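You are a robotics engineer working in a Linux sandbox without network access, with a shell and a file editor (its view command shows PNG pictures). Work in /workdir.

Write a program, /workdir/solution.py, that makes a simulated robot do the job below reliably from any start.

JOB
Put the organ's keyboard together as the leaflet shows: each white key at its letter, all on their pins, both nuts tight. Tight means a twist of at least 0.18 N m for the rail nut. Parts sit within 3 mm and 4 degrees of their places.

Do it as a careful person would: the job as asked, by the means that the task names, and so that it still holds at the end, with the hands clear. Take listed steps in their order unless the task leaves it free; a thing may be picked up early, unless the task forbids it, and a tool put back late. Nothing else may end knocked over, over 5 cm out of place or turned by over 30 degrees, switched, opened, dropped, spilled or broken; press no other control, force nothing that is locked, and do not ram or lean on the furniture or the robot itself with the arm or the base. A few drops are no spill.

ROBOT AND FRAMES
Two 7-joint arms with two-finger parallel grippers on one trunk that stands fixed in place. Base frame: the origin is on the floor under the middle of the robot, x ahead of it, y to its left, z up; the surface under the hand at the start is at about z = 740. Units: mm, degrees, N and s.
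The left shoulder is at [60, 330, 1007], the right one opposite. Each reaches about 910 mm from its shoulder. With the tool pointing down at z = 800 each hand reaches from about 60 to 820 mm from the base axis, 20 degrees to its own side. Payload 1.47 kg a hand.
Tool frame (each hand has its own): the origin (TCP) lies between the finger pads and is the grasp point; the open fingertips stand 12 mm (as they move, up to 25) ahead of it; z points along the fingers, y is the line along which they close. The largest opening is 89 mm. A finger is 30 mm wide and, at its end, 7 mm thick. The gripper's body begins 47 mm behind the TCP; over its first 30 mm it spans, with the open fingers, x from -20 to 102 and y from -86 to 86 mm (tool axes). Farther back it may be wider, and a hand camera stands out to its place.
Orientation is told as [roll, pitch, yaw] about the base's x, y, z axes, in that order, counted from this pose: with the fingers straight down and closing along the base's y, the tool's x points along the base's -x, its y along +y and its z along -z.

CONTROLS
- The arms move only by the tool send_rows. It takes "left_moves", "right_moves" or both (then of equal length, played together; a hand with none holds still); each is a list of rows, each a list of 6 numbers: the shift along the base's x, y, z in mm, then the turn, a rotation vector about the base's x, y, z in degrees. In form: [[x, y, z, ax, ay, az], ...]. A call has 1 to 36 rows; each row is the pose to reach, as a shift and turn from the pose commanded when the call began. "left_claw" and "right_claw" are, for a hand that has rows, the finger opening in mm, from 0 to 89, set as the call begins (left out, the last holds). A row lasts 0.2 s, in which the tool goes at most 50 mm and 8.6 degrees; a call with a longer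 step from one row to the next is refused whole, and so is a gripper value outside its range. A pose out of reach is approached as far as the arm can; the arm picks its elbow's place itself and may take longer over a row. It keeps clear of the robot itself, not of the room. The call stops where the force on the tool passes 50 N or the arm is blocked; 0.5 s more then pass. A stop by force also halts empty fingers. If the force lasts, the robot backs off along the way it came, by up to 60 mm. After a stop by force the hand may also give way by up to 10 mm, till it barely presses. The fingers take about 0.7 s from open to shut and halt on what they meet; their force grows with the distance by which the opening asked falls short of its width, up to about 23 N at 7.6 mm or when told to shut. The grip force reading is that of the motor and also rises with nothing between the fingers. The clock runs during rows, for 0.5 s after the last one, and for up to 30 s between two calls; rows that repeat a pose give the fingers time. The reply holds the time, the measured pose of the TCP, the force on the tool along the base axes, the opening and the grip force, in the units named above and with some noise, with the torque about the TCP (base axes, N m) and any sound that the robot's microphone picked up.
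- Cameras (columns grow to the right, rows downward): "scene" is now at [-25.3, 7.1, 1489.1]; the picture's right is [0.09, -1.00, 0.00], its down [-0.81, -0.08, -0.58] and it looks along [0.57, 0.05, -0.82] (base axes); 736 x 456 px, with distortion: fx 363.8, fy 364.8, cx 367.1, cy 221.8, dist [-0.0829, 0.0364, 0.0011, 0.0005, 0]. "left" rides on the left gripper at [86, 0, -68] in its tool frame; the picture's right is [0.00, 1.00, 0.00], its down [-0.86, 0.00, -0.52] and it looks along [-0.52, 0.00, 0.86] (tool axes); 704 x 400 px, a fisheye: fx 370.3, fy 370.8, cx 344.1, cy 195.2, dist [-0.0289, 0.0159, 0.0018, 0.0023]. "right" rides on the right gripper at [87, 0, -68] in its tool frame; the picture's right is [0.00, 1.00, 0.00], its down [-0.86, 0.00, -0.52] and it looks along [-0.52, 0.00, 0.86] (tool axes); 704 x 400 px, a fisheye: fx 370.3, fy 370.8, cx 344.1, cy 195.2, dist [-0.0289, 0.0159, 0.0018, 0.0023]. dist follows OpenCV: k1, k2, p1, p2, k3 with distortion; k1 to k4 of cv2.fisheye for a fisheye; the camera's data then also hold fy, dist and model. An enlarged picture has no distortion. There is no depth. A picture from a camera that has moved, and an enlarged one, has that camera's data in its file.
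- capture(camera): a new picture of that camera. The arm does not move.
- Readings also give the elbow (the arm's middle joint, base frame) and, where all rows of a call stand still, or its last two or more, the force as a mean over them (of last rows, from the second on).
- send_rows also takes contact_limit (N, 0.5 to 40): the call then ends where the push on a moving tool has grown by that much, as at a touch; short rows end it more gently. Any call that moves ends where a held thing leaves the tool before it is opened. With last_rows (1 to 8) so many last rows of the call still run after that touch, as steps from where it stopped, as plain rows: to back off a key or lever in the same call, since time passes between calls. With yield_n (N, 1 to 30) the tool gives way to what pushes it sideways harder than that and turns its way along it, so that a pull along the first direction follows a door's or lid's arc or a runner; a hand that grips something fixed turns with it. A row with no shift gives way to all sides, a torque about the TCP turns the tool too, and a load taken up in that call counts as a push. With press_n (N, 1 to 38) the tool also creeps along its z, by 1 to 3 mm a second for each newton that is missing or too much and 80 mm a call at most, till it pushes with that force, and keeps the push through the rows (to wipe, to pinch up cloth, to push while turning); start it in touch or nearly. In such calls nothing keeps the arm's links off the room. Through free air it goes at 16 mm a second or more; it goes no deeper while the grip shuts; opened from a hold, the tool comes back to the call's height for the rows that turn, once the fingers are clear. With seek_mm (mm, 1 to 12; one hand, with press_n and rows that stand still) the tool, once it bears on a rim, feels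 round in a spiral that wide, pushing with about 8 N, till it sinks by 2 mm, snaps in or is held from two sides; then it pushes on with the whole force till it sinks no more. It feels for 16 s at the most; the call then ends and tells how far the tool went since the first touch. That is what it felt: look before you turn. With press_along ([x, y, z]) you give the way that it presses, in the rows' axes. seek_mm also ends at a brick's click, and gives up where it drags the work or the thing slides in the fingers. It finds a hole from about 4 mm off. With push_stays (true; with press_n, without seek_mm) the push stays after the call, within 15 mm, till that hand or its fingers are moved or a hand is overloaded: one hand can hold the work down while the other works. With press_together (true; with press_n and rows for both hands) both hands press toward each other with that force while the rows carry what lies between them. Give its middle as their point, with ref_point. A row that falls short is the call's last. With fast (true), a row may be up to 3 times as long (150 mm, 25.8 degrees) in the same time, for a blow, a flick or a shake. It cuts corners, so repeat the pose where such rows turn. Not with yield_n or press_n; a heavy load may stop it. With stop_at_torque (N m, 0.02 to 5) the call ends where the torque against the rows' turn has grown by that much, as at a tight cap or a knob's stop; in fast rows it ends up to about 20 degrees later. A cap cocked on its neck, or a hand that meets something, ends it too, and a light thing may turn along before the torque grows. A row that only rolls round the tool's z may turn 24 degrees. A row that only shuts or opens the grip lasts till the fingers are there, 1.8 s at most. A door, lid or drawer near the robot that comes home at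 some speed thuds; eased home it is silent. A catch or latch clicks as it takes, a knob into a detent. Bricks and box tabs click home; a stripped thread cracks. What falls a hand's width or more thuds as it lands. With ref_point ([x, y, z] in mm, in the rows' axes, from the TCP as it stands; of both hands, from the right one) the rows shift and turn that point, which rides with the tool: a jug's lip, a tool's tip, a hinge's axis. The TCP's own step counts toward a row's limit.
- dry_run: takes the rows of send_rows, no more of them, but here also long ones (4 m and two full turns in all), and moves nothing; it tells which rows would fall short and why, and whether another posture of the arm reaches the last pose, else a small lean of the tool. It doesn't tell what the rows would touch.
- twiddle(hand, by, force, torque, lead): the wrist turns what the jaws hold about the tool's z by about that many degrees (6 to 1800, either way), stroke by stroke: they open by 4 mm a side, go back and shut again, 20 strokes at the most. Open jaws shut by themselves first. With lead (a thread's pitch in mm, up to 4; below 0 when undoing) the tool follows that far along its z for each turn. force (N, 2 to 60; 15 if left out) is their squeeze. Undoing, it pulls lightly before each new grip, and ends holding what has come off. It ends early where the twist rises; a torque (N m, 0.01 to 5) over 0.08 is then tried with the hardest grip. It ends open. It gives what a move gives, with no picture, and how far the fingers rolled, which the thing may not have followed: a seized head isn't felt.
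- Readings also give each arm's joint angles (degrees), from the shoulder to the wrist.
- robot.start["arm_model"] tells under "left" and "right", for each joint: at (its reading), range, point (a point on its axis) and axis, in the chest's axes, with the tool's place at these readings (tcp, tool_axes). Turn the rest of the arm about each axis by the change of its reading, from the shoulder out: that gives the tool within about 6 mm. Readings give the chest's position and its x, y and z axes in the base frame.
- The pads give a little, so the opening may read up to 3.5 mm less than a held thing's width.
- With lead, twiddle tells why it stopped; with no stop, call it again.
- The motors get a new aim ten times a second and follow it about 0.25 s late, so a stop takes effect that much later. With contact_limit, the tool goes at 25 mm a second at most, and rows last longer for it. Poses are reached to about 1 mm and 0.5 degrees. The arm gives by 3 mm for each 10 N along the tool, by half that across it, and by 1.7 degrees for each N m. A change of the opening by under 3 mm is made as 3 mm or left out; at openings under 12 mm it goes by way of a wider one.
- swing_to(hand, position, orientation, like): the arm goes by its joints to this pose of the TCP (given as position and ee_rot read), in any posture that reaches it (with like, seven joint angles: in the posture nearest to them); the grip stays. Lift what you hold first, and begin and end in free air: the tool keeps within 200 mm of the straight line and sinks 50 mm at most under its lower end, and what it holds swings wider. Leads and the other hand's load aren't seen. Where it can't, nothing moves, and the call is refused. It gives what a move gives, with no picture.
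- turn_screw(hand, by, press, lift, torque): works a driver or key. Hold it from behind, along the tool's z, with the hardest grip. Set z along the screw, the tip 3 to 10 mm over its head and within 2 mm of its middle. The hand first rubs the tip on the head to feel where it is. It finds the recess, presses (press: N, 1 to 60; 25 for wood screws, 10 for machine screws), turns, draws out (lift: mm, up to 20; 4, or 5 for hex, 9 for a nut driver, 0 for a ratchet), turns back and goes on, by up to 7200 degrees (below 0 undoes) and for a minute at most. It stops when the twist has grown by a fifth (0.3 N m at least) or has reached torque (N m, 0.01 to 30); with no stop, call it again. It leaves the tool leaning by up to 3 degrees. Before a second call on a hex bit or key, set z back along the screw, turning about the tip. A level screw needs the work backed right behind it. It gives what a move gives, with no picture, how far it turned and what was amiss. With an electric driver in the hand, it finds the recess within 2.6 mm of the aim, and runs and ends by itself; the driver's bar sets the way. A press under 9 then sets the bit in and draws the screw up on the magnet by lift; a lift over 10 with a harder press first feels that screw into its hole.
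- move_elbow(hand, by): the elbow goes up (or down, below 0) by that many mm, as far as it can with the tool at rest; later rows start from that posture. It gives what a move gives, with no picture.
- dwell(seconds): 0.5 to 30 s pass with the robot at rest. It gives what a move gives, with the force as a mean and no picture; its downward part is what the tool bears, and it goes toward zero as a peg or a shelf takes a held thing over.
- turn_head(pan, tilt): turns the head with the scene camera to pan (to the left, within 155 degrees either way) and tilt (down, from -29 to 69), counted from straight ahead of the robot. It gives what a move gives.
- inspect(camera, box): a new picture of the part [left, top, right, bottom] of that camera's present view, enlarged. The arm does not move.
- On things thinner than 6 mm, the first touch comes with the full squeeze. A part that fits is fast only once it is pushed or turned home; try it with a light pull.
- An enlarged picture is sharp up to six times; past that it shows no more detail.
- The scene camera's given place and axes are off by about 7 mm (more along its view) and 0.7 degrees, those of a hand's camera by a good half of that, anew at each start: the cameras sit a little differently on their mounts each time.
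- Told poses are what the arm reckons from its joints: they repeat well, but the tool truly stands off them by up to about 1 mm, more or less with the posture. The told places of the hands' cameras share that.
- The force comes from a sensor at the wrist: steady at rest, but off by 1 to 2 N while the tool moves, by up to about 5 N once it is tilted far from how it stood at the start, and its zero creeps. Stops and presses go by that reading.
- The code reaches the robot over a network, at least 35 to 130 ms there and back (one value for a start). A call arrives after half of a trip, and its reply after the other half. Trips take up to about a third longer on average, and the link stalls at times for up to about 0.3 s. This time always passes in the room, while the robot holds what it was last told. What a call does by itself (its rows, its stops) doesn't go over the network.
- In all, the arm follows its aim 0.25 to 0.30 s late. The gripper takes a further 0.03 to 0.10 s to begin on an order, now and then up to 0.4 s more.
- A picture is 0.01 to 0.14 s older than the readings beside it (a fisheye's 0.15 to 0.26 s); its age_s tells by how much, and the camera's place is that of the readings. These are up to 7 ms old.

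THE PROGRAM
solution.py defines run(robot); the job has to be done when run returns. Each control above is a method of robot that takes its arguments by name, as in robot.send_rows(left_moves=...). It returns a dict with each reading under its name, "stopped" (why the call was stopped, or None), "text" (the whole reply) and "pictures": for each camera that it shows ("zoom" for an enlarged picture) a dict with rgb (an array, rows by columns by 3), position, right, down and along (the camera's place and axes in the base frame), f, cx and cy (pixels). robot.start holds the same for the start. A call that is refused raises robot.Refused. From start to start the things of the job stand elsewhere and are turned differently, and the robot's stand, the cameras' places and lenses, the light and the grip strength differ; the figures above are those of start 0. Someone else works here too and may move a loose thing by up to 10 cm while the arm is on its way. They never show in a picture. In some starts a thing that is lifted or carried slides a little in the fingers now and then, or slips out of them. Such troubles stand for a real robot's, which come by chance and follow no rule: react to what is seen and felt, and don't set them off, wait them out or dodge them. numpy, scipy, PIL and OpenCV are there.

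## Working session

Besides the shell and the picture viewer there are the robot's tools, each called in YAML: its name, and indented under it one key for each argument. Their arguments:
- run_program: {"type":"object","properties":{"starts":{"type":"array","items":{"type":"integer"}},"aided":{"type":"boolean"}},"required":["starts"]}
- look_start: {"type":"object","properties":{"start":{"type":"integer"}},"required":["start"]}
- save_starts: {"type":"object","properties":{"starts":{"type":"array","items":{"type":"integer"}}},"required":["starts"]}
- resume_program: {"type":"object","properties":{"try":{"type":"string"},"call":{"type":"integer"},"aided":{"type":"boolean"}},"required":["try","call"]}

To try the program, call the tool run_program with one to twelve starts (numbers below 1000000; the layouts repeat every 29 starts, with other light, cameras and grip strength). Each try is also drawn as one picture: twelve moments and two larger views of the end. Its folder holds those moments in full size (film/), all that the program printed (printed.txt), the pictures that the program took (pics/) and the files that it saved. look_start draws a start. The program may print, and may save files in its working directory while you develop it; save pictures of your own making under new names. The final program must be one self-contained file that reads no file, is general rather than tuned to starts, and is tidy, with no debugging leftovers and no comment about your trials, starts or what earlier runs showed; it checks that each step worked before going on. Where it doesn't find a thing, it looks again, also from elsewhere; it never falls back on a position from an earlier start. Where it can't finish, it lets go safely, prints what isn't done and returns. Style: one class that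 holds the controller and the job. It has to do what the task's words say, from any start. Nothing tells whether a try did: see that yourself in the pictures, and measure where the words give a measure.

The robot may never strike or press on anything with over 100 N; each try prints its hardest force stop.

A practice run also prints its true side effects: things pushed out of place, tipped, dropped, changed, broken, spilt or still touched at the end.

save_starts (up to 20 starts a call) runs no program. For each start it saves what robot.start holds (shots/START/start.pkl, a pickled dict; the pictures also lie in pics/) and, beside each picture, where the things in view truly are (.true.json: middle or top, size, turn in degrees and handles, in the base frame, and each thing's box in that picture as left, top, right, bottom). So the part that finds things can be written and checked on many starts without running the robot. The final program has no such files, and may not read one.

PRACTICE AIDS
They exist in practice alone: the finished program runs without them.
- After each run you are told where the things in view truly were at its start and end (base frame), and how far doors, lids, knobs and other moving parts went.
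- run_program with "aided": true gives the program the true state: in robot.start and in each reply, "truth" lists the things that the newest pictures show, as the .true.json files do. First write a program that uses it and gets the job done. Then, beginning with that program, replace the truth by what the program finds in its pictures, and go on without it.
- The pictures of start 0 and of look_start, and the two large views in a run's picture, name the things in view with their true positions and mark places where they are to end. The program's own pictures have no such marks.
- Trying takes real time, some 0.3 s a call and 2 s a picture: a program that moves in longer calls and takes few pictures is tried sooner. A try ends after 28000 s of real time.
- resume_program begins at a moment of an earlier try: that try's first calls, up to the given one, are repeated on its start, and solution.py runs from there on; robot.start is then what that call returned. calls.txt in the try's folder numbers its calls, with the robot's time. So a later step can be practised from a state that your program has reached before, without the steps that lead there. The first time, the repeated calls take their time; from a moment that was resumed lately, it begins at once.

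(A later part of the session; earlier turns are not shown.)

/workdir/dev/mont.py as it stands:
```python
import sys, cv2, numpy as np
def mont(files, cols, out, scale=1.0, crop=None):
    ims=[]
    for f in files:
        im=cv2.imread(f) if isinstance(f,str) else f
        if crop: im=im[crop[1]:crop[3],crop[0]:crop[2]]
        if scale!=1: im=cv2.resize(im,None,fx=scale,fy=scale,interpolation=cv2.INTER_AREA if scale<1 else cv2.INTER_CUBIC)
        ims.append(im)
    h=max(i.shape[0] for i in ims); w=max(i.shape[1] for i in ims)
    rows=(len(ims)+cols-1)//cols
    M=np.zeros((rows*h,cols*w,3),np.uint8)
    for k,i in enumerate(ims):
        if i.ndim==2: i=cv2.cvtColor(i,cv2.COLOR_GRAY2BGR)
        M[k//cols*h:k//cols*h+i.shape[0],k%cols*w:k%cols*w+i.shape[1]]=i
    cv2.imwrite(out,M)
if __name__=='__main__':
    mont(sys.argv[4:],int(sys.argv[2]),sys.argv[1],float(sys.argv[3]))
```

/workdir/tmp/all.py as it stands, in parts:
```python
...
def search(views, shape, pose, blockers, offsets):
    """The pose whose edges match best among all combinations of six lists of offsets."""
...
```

```bash
cd /workdir && sed -n 1,257p src/b_models.py; ls runs/048_start52 | sed 's/_[0-9]*\..*//' | sort | uniq -c; cat dev/ed.py; cat dev/mock.py | head -40; nproc; cat runs/050_start53/pics/00[3-5]_zoom.json runs/050_start53/pics/000_scene.json; ls runs/050_start53/pics | head -14
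```

```text
# ---------------------------------------------------------------- models

def ring(outline, z):
    return np.c_[np.array(outline, float), np.full(len(outline), z)]


def rectangle(x0, x1, y0, y1):
    return [(x0, y0), (x1, y0), (x1, y1), (x0, y1)]


def polygon(x, y, radius, sides=12):
    angles = (np.arange(sides) + 0.5) * 2 * np.pi / sides
    return np.c_[x + radius * np.cos(angles), y + radius * np.sin(angles)]


def loop(points):
    return list(zip(points, np.roll(points, -1, axis=0)))


def prism(outline, z0, z1):
    low, high = ring(outline, z0), ring(outline, z1)
    return loop(low) + loop(high) + list(zip(low, high))


def block(x0, x1, y0, y1, z0, z1):
    return np.r_[ring(rectangle(x0, x1, y0, y1), z0), ring(rectangle(x0, x1, y0, y1), z1)]


def skin(low, high, spacing):
    """Points all over a box, each with the outward direction of its face."""
    rows = []
    for axis, side in itertools.product(range(3), (-1, 1)):
        ranges = [span(a, b, spacing) for a, b in zip(low, high)]
        ranges[axis] = [(low if side < 0 else high)[axis]]
        rows += [(*point, *side * np.eye(3)[axis]) for point in itertools.product(*ranges)]
    return np.array(rows)


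def upward(points):
    return np.c_[points, np.tile((0, 0, 1), (len(points), 1))]


def make_shape(edges, solids, spacing=4.0):
    """Edge points to fit, convex solids that hide things, and boxes and skin points that collide."""
    points, directions = [np.zeros((0, 3))], [np.zeros((0, 3))]
    for start, end in edges:
        length = np.linalg.norm(end - start)
        if length > 1:
            count = max(1, round(1.6 * np.sqrt(length)))
            points.append(np.linspace(start, end, count + 2)[1:-1])
            directions.append(np.tile((end - start) / length, (count, 1)))
    low = np.array([solid.min(0) for solid in solids])
    high = np.array([solid.max(0) for solid in solids])
    return Record(points=np.concatenate(points), directions=np.concatenate(directions),
                  solids=solids, planes=[ConvexHull(solid).equations for solid in solids],
                  centres=(low + high) / 2, halves=(high - low) / 2, corners=np.concatenate(solids),
                  middle=(low.min(0) + high.max(0)) / 2, size=high.max(0) - low.min(0),
                  skin=np.concatenate([skin(a, b, spacing) for a, b in zip(low, high)]))


def top_side(shape, pose):
    """Points on those faces of a thing that look up."""
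    return carry(pose, shape.skin[shape.skin[:, 3:] @ pose[2, :3] > 0.3, :3])


def distances(points, shape, pose):
    """How far points are from the boxes round a thing's solids."""
    outside = np.maximum(abs(carry(inverse(pose), points)[:, None] - shape.centres) - shape.halves, 0)
    return np.sqrt(np.einsum('ijk,ijk->ij', outside, outside).min(1))


def white_key(head_middle, tail):
    """Origin under the rear hole, x from head to tail; tail is half the tail's width."""
    right, left = head_middle - 11.25, head_middle + 11.25
    outline = np.array([(-161, right), (-111.7, right), (-111.7, -tail), (10, -tail),
                        (10, tail), (-111.7, tail), (-111.7, left), (-161, left)])
    wood = ring([(-26.5, -tail), (10, -tail), (10, tail), (-26.5, tail)], 17.7)
    edges = (loop(ring(np.minimum(outline, (-26.5, 99)), 18.4)) + loop(ring(outline, 0))
             + list(zip(ring(outline, 0), ring(outline, 17.7))) + list(zip(wood, wood[1:]))
             + loop(ring(rectangle(-2.4, 2.4, -2, 2), 17.7)))
    return make_shape(edges, [block(-161, -111.7, right, left, 0, 18.4),
                              block(-161, -26.5, -tail, tail, 0, 18.4),
                              block(-30, 10, -tail, tail, 0, 17.7)])


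def black_key():
    foot, top = ring(rectangle(-110.2, -27.8, -5.3, 5.3), 17.8), ring(rectangle(-106, -28, -4.95, 4.95), 28.9)
    edges = (prism(rectangle(-110, 9.8, -5.87, 5.87), 0, 17.8) + loop(top) + list(zip(foot, top))
             + loop(ring(rectangle(-2.5, 2.5, -2.2, 2.2), 17.8)))
    return make_shape(edges, [block(-110, 9.8, -5.87, 5.87, 0, 17.8), np.r_[foot, top]])


def rail():
    edges = prism(rectangle(-126, 126, -8.8, 8.8), 0, 11.7)
    for x in (-112.3, 112.3):
        edges += loop(ring(polygon(x, 0, 4.1), 11.7))
    return make_shape(edges, [block(-126, 126, -8.8, 8.8, 0, 11.7)])


def strip():
    return make_shape(prism(rectangle(-110, 110, -5, 5), 0, 22), [block(-110, 110, -5, 5, 0, 22)])


def nut():
    knob, collar, hole = (polygon(0, 0, radius) for radius in (12.7, 7.5, 3.1))
    edges = [edge for outline, z in ((knob, 5), (knob, 16), (hole, 16), (collar, 0), (hole, 0))
             for edge in loop(ring(outline, z))]
    shape = make_shape(edges, [np.r_[ring(knob, 5), ring(knob, 16)], np.r_[ring(collar, 0), ring(collar, 5)]])
    shape.skin = shape.skin[np.hypot(*shape.skin[:, :2].T) < 13.5]
    return shape


def bed():
    """Origin at table level under the middle of the rear pins, x away from the player."""
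    edges = prism(rectangle(-183.6, 29.4, -127.6, 127.6), 0, 12)
    solids = [block(-183.6, 29.4, -127.6, 127.6, 0, 12), block(-91, -68, -149, 149, 0, 7)]
    for x0, x1 in ((-156, -76), (-14.5, 14)):
        edges += loop(ring(rectangle(x0, x1, -96, 96), FELT))
        solids.append(block(x0, x1, -96, 96, 12, FELT))
    front_post = [(-181.8, 98.5), (-174.6, 98.5), (-174.6, 110.7), (-163.3, 110.7),
                  (-163.3, 98.5), (-156.2, 98.5), (-156.2, 125.8), (-181.8, 125.8)]
    for side in (1, -1):
        edges += prism(np.multiply(front_post, (1, side)), 12, 34.4)
        edges += prism(np.multiply(rectangle(-31.7, 15.7, 98.7, 125.7), (1, side)), 12, POST_TOP)
        solids += [solid * (1, side, 1) for solid in (
            block(-181.8, -174.6, 98.5, 125.8, 12, 34.4), block(-163.3, -156.2, 98.5, 125.8, 12, 34.4),
            block(-181.8, -156.2, 110.7, 125.8, 12, 34.4), block(-31.7, 15.7, 98.7, 125.7, 12, POST_TOP),
            block(STUD_X - 3, STUD_X + 3, STUD_Y - 3, STUD_Y + 3, POST_TOP, STUD_TOP))]
    shape = make_shape(edges, solids, spacing=6)
    pins = [ring([(x, y) for y in around(87, 4)], z) for x, z in ((0, PIN_TOP), (-90, 32), (-128, 32))]
    studs = [(STUD_X, y, z) for y in (-STUD_Y, STUD_Y) for z in span(POST_TOP, STUD_TOP, 5)]
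    shape.skin = np.r_[shape.skin, upward(np.concatenate([*pins, studs]))]
    return shape


def leaflet():
    """Origin in the middle of its foot; it leans back along x."""
    face = np.array([(0, -210, 0), (0, 210, 0), (148, 210, 258), (148, -210, 258)], float)
    shape = make_shape(loop(face), [np.r_[face, face + (3, 0, 0)]], spacing=500)
    slope = span(0, 1, 0.035)
    shape.skin = upward([(148 * u, y, 258 * u) for u in slope for y in around(210, 10)]
                        + [(148 * u, y, z) for u in slope for y in (-210, 210) for z in np.arange(0, 258 * u, 12)])
    return shape


def tips_ahead(opening):
    """How far the fingertips stand ahead of the TCP."""
    return np.sqrt(60 ** 2 - (opening / 2 - 7.5) ** 2) - 34.9


@functools.lru_cache(maxsize=None)
def gripper(opening):
    tip, pad = tips_ahead(opening), opening / 2
    finger = [block(-15, 15, pad, pad + 7.5, tip - 9, tip), block(-15, 15, pad, pad + 13, tip - 25, tip - 9),
              block(-15, 15, pad, pad + 26, tip - 45, tip - 25), block(-20, 20, pad, pad + 45, -77, -20)]
    body = [block(-30, 30, -60, 60, -200, -47), block(65, 108, -22, 22, -105, -47),
            block(-65, -30, -22, 22, -122, -78), block(-50, 50, -50, 50, -300, -120)]
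    shape = make_shape([], finger + [solid * (1, -1, 1) for solid in finger] + body, spacing=12)
    shape.planes = shape.planes[:9]
    return shape


TABLE = 740.0
FELT, PIN_TOP, POST_TOP, RAIL_TOP, THREAD_TOP, STUD_TOP = 21.5, 46.5, 41.6, 53.3, 60.0, 73.5
STUD_X, STUD_Y = -15.9, 111.9
BED, LEAFLET = bed(), leaflet()

# White keys by letter: y of the rear pin and half the tail's width. The shape tells the letter.
WHITE_KEYS = {'C': (86.78, 6.73), 'D': (58.75, 6.73), 'E': (30.72, 6.73), 'F': (16.85, 6.15),
              'G': (-10.04, 6.15), 'A': (-36.95, 6.15), 'B': (-63.85, 6.15), 'wide C': (-82.25, 11.25)}
BLACK_PINS = (72.76, 44.74, 3.4, -23.5, -50.4)
PLAIN_BARS = ('strip', 'rail')

# Each kind of part: its shape, and where along it the fingers may take it, the steadiest place first.
KINDS = {name: Record(shape=white_key(82.25 - 23.5 * place - pin, tail),
                      holds=(-80, -68, -92, -55, -42, -25, -8, -140))
         for place, (name, (pin, tail)) in enumerate(WHITE_KEYS.items())}
KINDS.update(
    black=Record(shape=black_key(), holds=(-60, -72, -46, -88, -98, -8, 2)),
    strip=Record(shape=strip(), holds=(0, 25, -25, 50, -50, 75, -75, 95, -95)),
    rail=Record(shape=rail(), holds=(0, 25, -25, 50, -50, 75, -75, 105, -105)),
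    nut=Record(shape=nut(), holds=(0,)))


# ---------------------------------------------------------------- the arms

SHOULDERS = {'left': np.array([60, 330, 1007.0]), 'right': np.array([60, -330, 1007.0])}
OTHER = {'left': 'right', 'right': 'left'}
DOWN = np.diag([-1.0, 1.0, -1.0, 1.0])
HAND_CAMERA = from_axes((86, 0, -68), (0, 1, 0), (-0.8565, 0, -0.516), (-0.516, 0, 0.8565))
MOST_STRETCH, MOST_TWIST = 646, 166


def arm_plane(hand, position, pointing):
    """The outward direction across the tool, and how far the arm is stretched."""
    wrist = position - 247 * pointing - SHOULDERS[hand]
    along = wrist @ pointing
    across = wrist - along * pointing
    return unit(across), np.hypot(along, np.linalg.norm(across) - 76)


def twist_of(hand, tool):
    """The last joint's share of a tool pose: 0 with the camera outward."""
    outward, _ = arm_plane(hand, tool[:3, 3], tool[:3, 2])
    return np.degrees(np.arctan2(np.cross(outward, tool[:3, 0]) @ tool[:3, 2], outward @ tool[:3, 0]))


def stretch_of(hand, tool):
    return arm_plane(hand, tool[:3, 3], tool[:3, 2])[1]


def bend_of(hand, tool):
    """How far the wrist is from straight, where it turns wildly. A backward bend lies beyond that and counts as 0."""
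    outward, stretch = arm_plane(hand, tool[:3, 3], tool[:3, 2])
    x, y, z = unit(tool[:3, 3] - 247 * tool[:3, 2] - 76 * outward - SHOULDERS[hand])
    slope = np.arccos(min(1, (351 ** 2 + stretch ** 2 - 298 ** 2) / (2 * 351 * stretch))) - np.arcsin(z)
    forearm = flat(yaw=np.degrees(np.arctan2(y, x))) @ frame(turn=(0, np.degrees(slope) + 12.7, 0))
    along, aside, up = tool[:3, 2] @ forearm[:3, :3]
    return np.degrees(np.arctan2(np.hypot(aside, min(up, 0)), along))


def reaches(hand, tool, spare=6):
    return stretch_of(hand, tool) < MOST_STRETCH - spare and abs(twist_of(hand, tool)) < MOST_TWIST - spare


def within_reach(hand, tool):
    """The pose drawn toward the shoulder as far as it takes to keep the elbow from passing straight."""
    inward = unit(SHOULDERS[hand] - carry(tool, (0, 0, -247)))
    return shifted(tool, inward * max(0, stretch_of(hand, tool) - MOST_STRETCH - 3))


def tool_pose(hand, position, pointing, twist):
    outward, _ = arm_plane(hand, position, pointing)
    x_axis = Rotation.from_rotvec(pointing * twist, degrees=True).apply(outward)
    return from_axes(position, x_axis, np.cross(pointing, x_axis), pointing)


def resting(hand):
    return tool_pose(hand, SHOULDERS[hand] + (200, 0, 230), DOWN[:3, 2], 0)


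def glide(hand, start, end, stride=40.0):
    """Poses along a straight way, turning the wrist through the middle of its range."""
    twists = twist_of(hand, start), twist_of(hand, end)
    count = max(1, int(np.ceil(apart(start, end)[0] / stride)))
    while True:
        poses = [start]
        for u in np.arange(1, count) / count:
            blend = start * (1 - u) + end * u
            poses.append(tool_pose(hand, blend[:3, 3], unit(blend[:3, 2]), np.interp(u, (0, 1), twists)))
        poses.append(end)
        widest = max(apart(a, b)[1] for a, b in zip(poses, poses[1:]))
        if widest < 8:
            return poses[1:]
        count = max(count + 1, int(count * widest / 8))
      1 calls.txt
      1 film
      1 film.png
     89 fit
      1 log.txt
      1 pics
      1 printed.txt
      4 scan
      1 solution.py
     22 state
      1 survey
     96 view
def sub(f,a,b,n=1):
    f='/workdir/src/'+[x for x in __import__('os').listdir('/workdir/src') if x.startswith(f)][0] if '/' not in f else f
    s=open(f).read(); assert a in s,(f,a); assert n==0 or s.count(a)==n,(f,a,s.count(a)); open(f,'w').write(s.replace(a,b))
"kinematic mock: mock.py MODE RUN..."
from viz import *
import random,traceback,re
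from scipy.spatial.transform import Rotation as R
class Bot:
    class Refused(Exception): pass
    def __init__(s):
        s.T={h:S.resting(h) for h in S.SHOULDERS}; s.w={h:89 for h in S.SHOULDERS}; s.start=dict(s.read(),pictures={}); s.n=0; s.grab=None; s.strokes=0
    def read(s,stopped=None):
        r={'stopped':stopped,'t':0}
        for h,T in s.T.items(): r.update({f'{h}_position':T[:3,3].tolist(),f'{h}_ee_rot':R.from_matrix((T@S.DOWN)[:3,:3]).as_euler('xyz',degrees=True).tolist(),f'{h}_gripper_width':s.w[h],f'{h}_joint angles':[0]*7,f'{h}_moment':[0,0,0]})
        return r
    def send_rows(s,**k):
        h='left' if 'left_moves' in k else 'right'; rows=np.array(k[h+'_moves']); s.n+=1; assert np.isfinite(rows).all() and 0<len(rows)<=36
        P=[S.frame(r[:3])@S.frame(s.T[h][:3,3],r[3:])@S.frame(-s.T[h][:3,3])@s.T[h] for r in rows]
        for a,b in zip([s.T[h]]+P,P):
            d,g=S.apart(a,b); assert d<50 and g<8.6,(d,g)
        s.T[h]=P[-1]
        if h+'_claw' in k: s.w[h]=k[h+'_claw'] or s.grab or 0; assert 0<=s.w[h]<=89
        if 'stop_at_torque' in k:
            s.strokes+=1
            if s.strokes%5>=3: s.T[h]=P[2]; return s.read('torque')
        return s.read()
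    def swing_to(s,hand,position,orientation,like): s.T[hand]=S.frame(position,R.from_euler('xyz',orientation,degrees=True).as_rotvec(degrees=True))@S.DOWN; return s.read()
class Job(S.KeyboardAssembler):
    def get_bearings(s): pass
    def sight(s,h,p): pass
    def close_up(s,*a): pass
    def bed_in(s,v): return s.bed
    def measure_held(s,*a): s.held.measured=True
    def look_around(s): yield from ()
    def lose(s,p): s.gone=S.Record(name=p.name,pose=S.plainest(p.name,p.pose)); super().lose(p)
    def scan(s,c):
        s.robot.grab=None; s.picture=lambda *a:None; s.look_down_on(np.r_[c[:2],S.TABLE]); p=s.gone; p.pose=S.plainest(p.name,S.raised(p.pose,S.TABLE-S.carry(p.pose,S.KINDS[p.name].shape.corners)[:,2].min())); s.loose.append(p); s.log.append('scan')
    def grasp(s,h,n,g,t):
        s.robot.grab=g.width; super().grasp(h,n,g,t); s.robot.grab=None
        s.log.append(f'{h[0]}'+(f's{g.side}' if g.side else '')+(f'p{g.pitch}' if g.pitch else '')+(f'h{g.hold}' if g.hold!=S.KINDS[n].holds[0] else ''))
    def height_at(s,spot): super().height_at(spot); return 0
    def tighten(s,n): s.robot.grab=24.5; super().tighten(n); s.robot.grab=None
    def drag(s,p): s.log.append('DRAG'); super().drag(p); s.gone.pose=S.shifted(s.gone.pose,(s.aim[s.last][:3,3]-S.centre_of(p))*(1,1,0))
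2
{"position": [-23.1, -2.5, 1491.5], "right": [-0.0317, -0.9995, 0.0], "down": [-0.7991, 0.0253, -0.6006], "along": [0.6003, -0.019, -0.7995], "f": 320.9, "cx": 367.1, "cy": 221.8, "fy": 321.8, "dist": [-0.0829, 0.0364, 0.0011, 0.0005, 0], "model": "radial", "age_s": 0.036}000_left.json
000_left.png
000_right.json
000_right.png
000_scene.json
000_scene.png
007_zoom.json
007_zoom.png
008_zoom.json
008_zoom.png
010_zoom.json
010_zoom.png
011_zoom.json
011_zoom.pngcat: 'runs/050_start53/pics/00[3-5]_zoom.json': No such file or directory
```

```bash
cd /workdir && cat > solution.py <<'E'
import numpy as np, pickle
def run(robot):
    out=[]
    for cam,box in [('left',(0,0,704,400)),('left',(150,0,550,400)),('left',(250,0,450,400)),('left',(250,0,450,200)),('left',(75,0,613,400)),('left',(300,100,400,390)),('left',(100,150,600,250)),('scene',(0,0,736,456)),('scene',(10,75,256,227)),('scene',(480,210,726,362))]:
        p=robot.inspect(camera=cam,box=list(map(float,box)))['pictures']['zoom']
        h,w=p['rgb'].shape[:2]
        print(cam,box,(w,h),p['f'],p['cx'],p['cy'],'x',np.round([-p['cx']/p['f'],(w-p['cx'])/p['f']],2),'y',np.round([-p['cy']/p['f'],(h-p['cy'])/p['f']],2))
    p=robot.capture(camera='left')['pictures']['left']; print({k:v for k,v in p.items() if k!='rgb'})
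    p=robot.capture(camera='scene')['pictures']['scene']; print({k:v for k,v in p.items() if k!='rgb'})
E
cat dev/viz.py | head -40; grep -n "measure_held" runs/048_start52/log.txt | head -70 | cut -c1-110 | awk 'NR%4==1'
```

```text
import sys,pickle,glob,time; sys.path[:0]=['/workdir','/workdir/dev']
import numpy as np, cv2
from mont import mont
np.set_printoptions(precision=2,suppress=True,linewidth=200)
def source(*parts):
    import types
    m=types.ModuleType('S'); exec(compile(''.join(open(f).read() for f in sorted(glob.glob('/workdir/src/*.py'))),'/workdir/tmp/all.py','exec'),m.__dict__)
    open('/workdir/tmp/all.py','w').write(''.join(open(f).read() for f in sorted(glob.glob('/workdir/src/*.py'))))
    return m
S=source()
def bgr(view,gamma=.75): return np.ascontiguousarray((255*(np.clip(view.rgb,0,255)/255)**gamma).astype(np.uint8)[...,::-1])
def draw(im,view,shape,pose,blockers=(),col=(0,255,0),k=1,r=1):
    P,_=S.visible_edges(view,shape,pose,list(blockers))
    for u in S.project(view,S.carry(pose,P)): cv2.circle(im,tuple(np.rint((u+.5)*k-.5).astype(int).tolist()),r,col,-1) if r else im.__setitem__((int(u[1]*k+.5),int(u[0]*k+.5)),col)
def survey(run):
    import cam
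    d=pickle.load(open(f'/workdir/runs/{run}/survey.pkl','rb')); w=d['wide']
    f=w['f']*.93; U,V=np.meshgrid(np.arange(736),np.arange(454))
    uv=cam.proj_c(w,np.stack([(U-367.5)/f,(V-226.5)/f,np.ones_like(U)],-1)).astype(np.float32)
    whole=dict(w,rgb=cv2.remap(w['rgb'],uv[...,0],uv[...,1],cv2.INTER_CUBIC),f=f,cx=367.5,cy=226.5)
    return S.stitch([S.make_view(p) for p in [whole]+d['tiles']],1100),d['truth']
RUNS=['012_start1','012_start16']+[f'013_start{s}' for s in (2,8,9,13,17,18)]
22:[42 t=96 real=166] measure_held: [ 0.1 -0.8 -0.4  0.1  0.1 -0.2]
45:[69 t=149 real=228] measure_held: [-0.4 -0.1 -0.1 -0.   0.1 -0.1]
70:[97 t=196 real=287] measure_held: [ 0.   0.  -0.1  0.   0.   0. ]
103:[144 t=286 real=391] measure_held: [-0.1  0.6  0.2  0.  -0.1  0.2]
126:[171 t=340 real=455] measure_held: [-0.   0.  -0.1  0.   0.   0.1]
152:[203 t=398 real=527] measure_held: [-0.1  0.1  0.   0.   0.   0. ]
189:[266 t=526 real=681] measure_held: [ 0.   0.4  0.2 -0.  -0.3  0.2]
209:[292 t=575 real=740] measure_held: [ 0.1  0.   0.3  0.1 -0.3  0.1]
233:[323 t=631 real=802] measure_held: [ 0.   0.3  0.4 -0.1 -0.2  0.1]
269:[384 t=757 real=964] measure_held: [-0.2 -0.4 -0.1  0.3 -0.  -0.2]
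293:[415 t=811 real=1034] measure_held: [0. 0. 0. 0. 0. 0.]
313:[448 t=878 real=1122] measure_held: [-0.6  0.   0.   0.  -0.4 -0. ]
341:[494 t=968 real=1225] measure_held: [ 0.6  0.2  1.5  0.1 -0.5 -0. ]
364:[599 t=1219 real=1550] measure_held: [ 0.   0.   0.   0.   0.1 -0. ]
```

resume_program:
  try: "050_start53"
  call: 17

```text
start 53: the program ran to its end; ended at 23 s after 12 calls; force stops 0; side effects: none; picture: runs/051_start53/film.png
truly, at the start (base frame, mm): white organ key middle [600.0, -290.0, 749.0], turned -87.0 degrees; black organ key middle [393.0, 334.0, 754.0], turned -120.0 degrees; white organ key middle [689.0, 372.0, 749.0], turned -101.0 degrees; black organ key middle [621.0, 230.0, 754.0], turned -88.0 degrees; white organ key middle [599.0, 188.0, 749.0], turned -94.0 degrees; white organ key middle [563.0, -501.0, 749.0], turned 136.0 degrees; black organ key middle [569.0, -247.0, 754.0], turned -87.0 degrees; white organ key middle [553.0, 525.0, 749.0], turned 143.0 degrees; black organ key middle [596.0, -329.0, 754.0], turned -89.0 degrees; white organ key middle [536.0, -366.0, 749.0], turned -90.0 degrees; black organ key middle [769.0, -245.0, 754.0], turned -158.0 degrees; white organ key middle [562.0, 282.0, 749.0], turned -95.0 degrees; wide organ key middle [638.0, -198.0, 749.0], turned -88.0 degrees; front strip middle [394.0, 53.0, 751.0], turned 140.0 degrees; hold-down rail middle [838.0, 354.0, 746.0], turned 74.0 degrees; rail nut middle [786.0, -372.0, 748.0], turned 132.0 degrees
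truly, at the end (base frame, mm): white organ key middle [600.0, -290.0, 749.0], turned -87.0 degrees; black organ key middle [393.0, 334.0, 754.0], turned -120.0 degrees; white organ key middle [689.0, 372.0, 749.0], turned -101.0 degrees; black organ key middle [621.0, 230.0, 754.0], turned -88.0 degrees; white organ key middle [599.0, 188.0, 749.0], turned -94.0 degrees; white organ key middle [563.0, -501.0, 749.0], turned 136.0 degrees; black organ key middle [569.0, -247.0, 754.0], turned -87.0 degrees; white organ key middle [553.0, 525.0, 749.0], turned 143.0 degrees; black organ key middle [596.0, -329.0, 754.0], turned -89.0 degrees; white organ key middle [536.0, -366.0, 749.0], turned -90.0 degrees; black organ key middle [769.0, -245.0, 754.0], turned -158.0 degrees; white organ key middle [562.0, 282.0, 749.0], turned -95.0 degrees; wide organ key middle [638.0, -198.0, 749.0], turned -88.0 degrees; front strip middle [394.0, 53.0, 751.0], turned 140.0 degrees; hold-down rail middle [838.0, 354.0, 746.0], turned 74.0 degrees; rail nut middle [786.0, -372.0, 748.0], turned 132.0 degrees
left (0, 0, 704, 400) (704, 704) 186.4 304.1 304.1 x [-1.63  2.15] y [-1.63  2.15]
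left (150, 0, 550, 400) (704, 704) 507.7 338.5 341.0 x [-0.67  0.72] y [-0.67  0.71]
left (250, 0, 450, 400) (704, 704) 563.2 340.8 341.3 x [-0.61  0.64] y [-0.61  0.64]
left (250, 0, 450, 200) (704, 704) 1136.1 329.8 688.6 x [-0.29  0.33] y [-0.61  0.01]
left (75, 0, 613, 400) (704, 704) 335.1 352.1 343.7 x [-1.05  1.05] y [-1.03  1.08]
left (300, 100, 400, 390) (704, 704) 822.9 337.0 218.3 x [-0.41  0.45] y [-0.27  0.59]
left (100, 150, 600, 250) (704, 704) 429.4 340.1 344.9 x [-0.79  0.85] y [-0.8   0.84]
scene (0, 0, 736, 456) (736, 454) 306.9 367.7 221.3 x [-1.2  1.2] y [-0.72  0.76]
scene (10, 75, 256, 227) (736, 454) 899.8 1050.6 435.2 x [-1.17 -0.35] y [-0.48  0.02]
scene (480, 210, 726, 362) (736, 454) 904.0 -321.2 40.3 x [0.36 1.17] y [-0.04  0.46]
{'position': array([757.2,  67.7, 961.4]), 'right': array([ 0.3317, -0.9434,  0.0032]), 'down': array([-0.8081, -0.2824,  0.517 ]), 'along': array([-0.4869, -0.1741, -0.8559]), 'f': 370.3, 'cx': 344.1, 'cy': 195.2, 'fy': 370.8, 'dist': array([-0.0289,  0.0159,  0.0018,  0.0023]), 'model': 'fisheye', 'age_s': 0.201}
{'position': array([-2.3100e+01, -1.0000e-01,  1.4915e+03]), 'right': array([-0.0016, -1.    ,  0.    ]), 'down': array([-0.7995,  0.0013, -0.6006]), 'along': array([ 0.6006, -0.0009, -0.7995]), 'f': 320.9, 'cx': 367.1, 'cy': 221.8, 'fy': 321.8, 'dist': array([-0.0829,  0.0364,  0.0011,  0.0005,  0.    ]), 'model': 'radial', 'age_s': 0.019}
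```

```bash
cd /workdir && python3 - <<'E'
import glob,re,numpy as np,collections
np.set_printoptions(precision=1,suppress=True,linewidth=200)
first=collections.defaultdict(list); later=collections.defaultdict(list); holds=collections.defaultdict(collections.Counter)
for f in sorted(glob.glob('runs/0[2-4]*/log.txt')):
    if int(f[5:8])<26: continue
    pend=None; cur=None
    for l in open(f):
        if 'measure_held:' in l:
            v=np.array(re.findall(r'-?\d+\.?\d*',l.split('measure_held:')[1]),float)
            if pend is not None and cur: later[cur[0]].append((pend,cur,f))
            pend=v
        elif 'pick_up:' in l:
            m=re.search(r'pick_up: (.*) (left|right) side (\d) hold (-?\d+) pitch (-?\d+).*direct (\w+)',l)
            n=m[1] if m[1] in('strip','rail','black','nut') else 'white'
            cur=(n,int(m[3]),int(m[4]),int(m[5]),m[6])
            if pend is not None: first[n].append((pend,cur,f))
            if m[6]=='True': holds[n][(int(m[4]),int(m[5]))]+=1
            pend=None
        elif l.startswith('---'):
            if pend is not None and cur: later[cur[0]].append((pend,cur,f))
            pend=None; cur=None
for n in ('strip','rail','white','black'):
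    for nm,D in(('first',first),('later',later)):
        X=np.array([v for v,c,f in D[n] if c[4]=='True'])
        print(n,nm,len(X),'x',np.percentile(abs(X[:,0]),[50,90,97,100]),'z',np.percentile(abs(X[:,2]),[50,90,97,100]),'tip',np.percentile(abs(X[:,4]),[50,90,97,100]))
        if n in('strip','rail'):
            for v,c,f in D[n]:
                if c[4]=='True' and (abs(v[0])>1.5 or abs(v[4])>2): print('    ',v,c[2:4],f[5:-8])
    print(holds[n].most_common(9))
E
```

```text
strip first 64 x [0.3 1.1 2.8 8. ] z [0.1 1.1 1.5 7.9] tip [0.4 1.  1.6 5.9]
     [-1.7  0.1  1.3  0.  -0.3 -0. ] (0, 0) 026_start3
     [ 8.   0.4 -1.4 -0.1 -1.3  0.3] (0, 0) 028_start37
     [ 7.3  0.3 -1.5 -0.  -1.5  0.2] (0, 0) 028_start37
     [ 2.2 -0.7  7.9  0.1 -5.9  0. ] (0, 0) 032_start33
     [1.5 0.4 1.1 0.  2.7 0.5] (0, 0) 032_start46
strip later 127 x [0.  1.1 1.6 4. ] z [0.  0.6 1.8 4.1] tip [0.1 1.1 2.1 5.6]
     [-0.9 -0.  -2.6 -0.1  2.3 -0. ] (0, 0) 026_start4
     [ 0.7 -0.4  0.5 -0.   2.1  0.3] (0, 0) 028_start30
     [-1.6 -0.1 -0.2  0.  -5.6  0. ] (0, 0) 032_start33
     [-1.6 -0.1  0.4  0.1 -1.5  0. ] (0, 0) 032_start33
     [ 2.4  0.  -0.5 -0.   0.7  0. ] (0, 0) 032_start39
     [-4.  -0.1 -0.3 -0.  -1.  -0. ] (0, 0) 032_start39
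     [-0.6 -0.1 -0.6  0.   2.1  0. ] (0, 0) 033_start65
     [-3.9  0.  -1.5 -0.1  0.6 -0. ] (0, 0) 035_start71
     [ 1.3 -0.3 -3.9 -0.   3.8 -0.2] (0, 0) 048_start1095
[((0, 0), 64)]
rail first 60 x [0.3 1.1 2.  2.9] z [0.9 2.1 2.7 3.5] tip [0.4 0.9 1.5 1.7]
     [-2.7 -0.1 -1.9 -0.   0.2  0.1] (25, 8) 028_start38
     [ 1.7 -0.1 -2.5  0.   0.2 -0. ] (-105, 8) 029_start42
     [ 2.9 -0.3 -2.1  0.1  0.4 -0.2] (-105, 16) 029_start43
     [ 1.8  0.  -1.7  0.   0.1 -0.1] (105, 0) 035_start70
rail later 145 x [0.1 0.9 1.8 5.1] z [0.2 1.  3.9 5.6] tip [0.1 0.8 1.8 3.7]
     [ 3.2  0.  -0.7 -0.  -0.2  0. ] (25, 0) 028_start31
     [ 2.2  0.4 -3.6 -0.   0.9  0.1] (105, 0) 028_start34
     [-1.9  0.1  1.  -0.  -1.1 -0. ] (-105, 0) 035_start73
     [ 2.8 -0.   3.9 -0.  -3.7  0.1] (25, 8) 035_start77
     [-5.1 -0.   0.7 -0.   0.6  0. ] (25, 8) 035_start77
     [-0.9  0.1  4.6 -0.  -2.3  0.1] (-105, 8) 037_start80
     [-0.7 -0.1  5.6  0.  -2.9 -0. ] (-105, 8) 048_start1095
[((105, 0), 13), ((0, 0), 10), ((-105, 0), 7), ((-105, 8), 6), ((75, 0), 5), ((25, 8), 5), ((105, 16), 3), ((25, 0), 3), ((-25, 25), 3)]
white first 473 x [0.3 0.7 1.  1.8] z [ 0.3  1.   1.7 12.1] tip [0.2 0.4 0.5 7.2]
white later 976 x [0.  0.1 0.4 2.9] z [ 0.1  0.5  3.1 15.2] tip [0.1 0.3 1.4 7.4]
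[((-80, 0), 274), ((-92, 0), 51), ((-80, 8), 37), ((-140, 8), 30), ((-92, 8), 19), ((-140, 0), 14), ((-68, 0), 9), ((-80, -16), 8), ((-55, 0), 8)]
black first 298 x [0.3 0.9 1.2 1.7] z [0.4 1.4 2.  3.3] tip [0.3 0.8 1.4 3. ]
black later 635 x [0.1 0.4 1.  4.6] z [ 0.2  1.4  3.  14.7] tip [0.2 0.9 2.2 8.7]
[((-60, 0), 160), ((-72, 0), 57), ((-98, 0), 30), ((-88, 8), 12), ((-72, 8), 10), ((-88, 0), 9), ((-98, 8), 6), ((-98, 16), 3), ((-72, -16), 3)]
```

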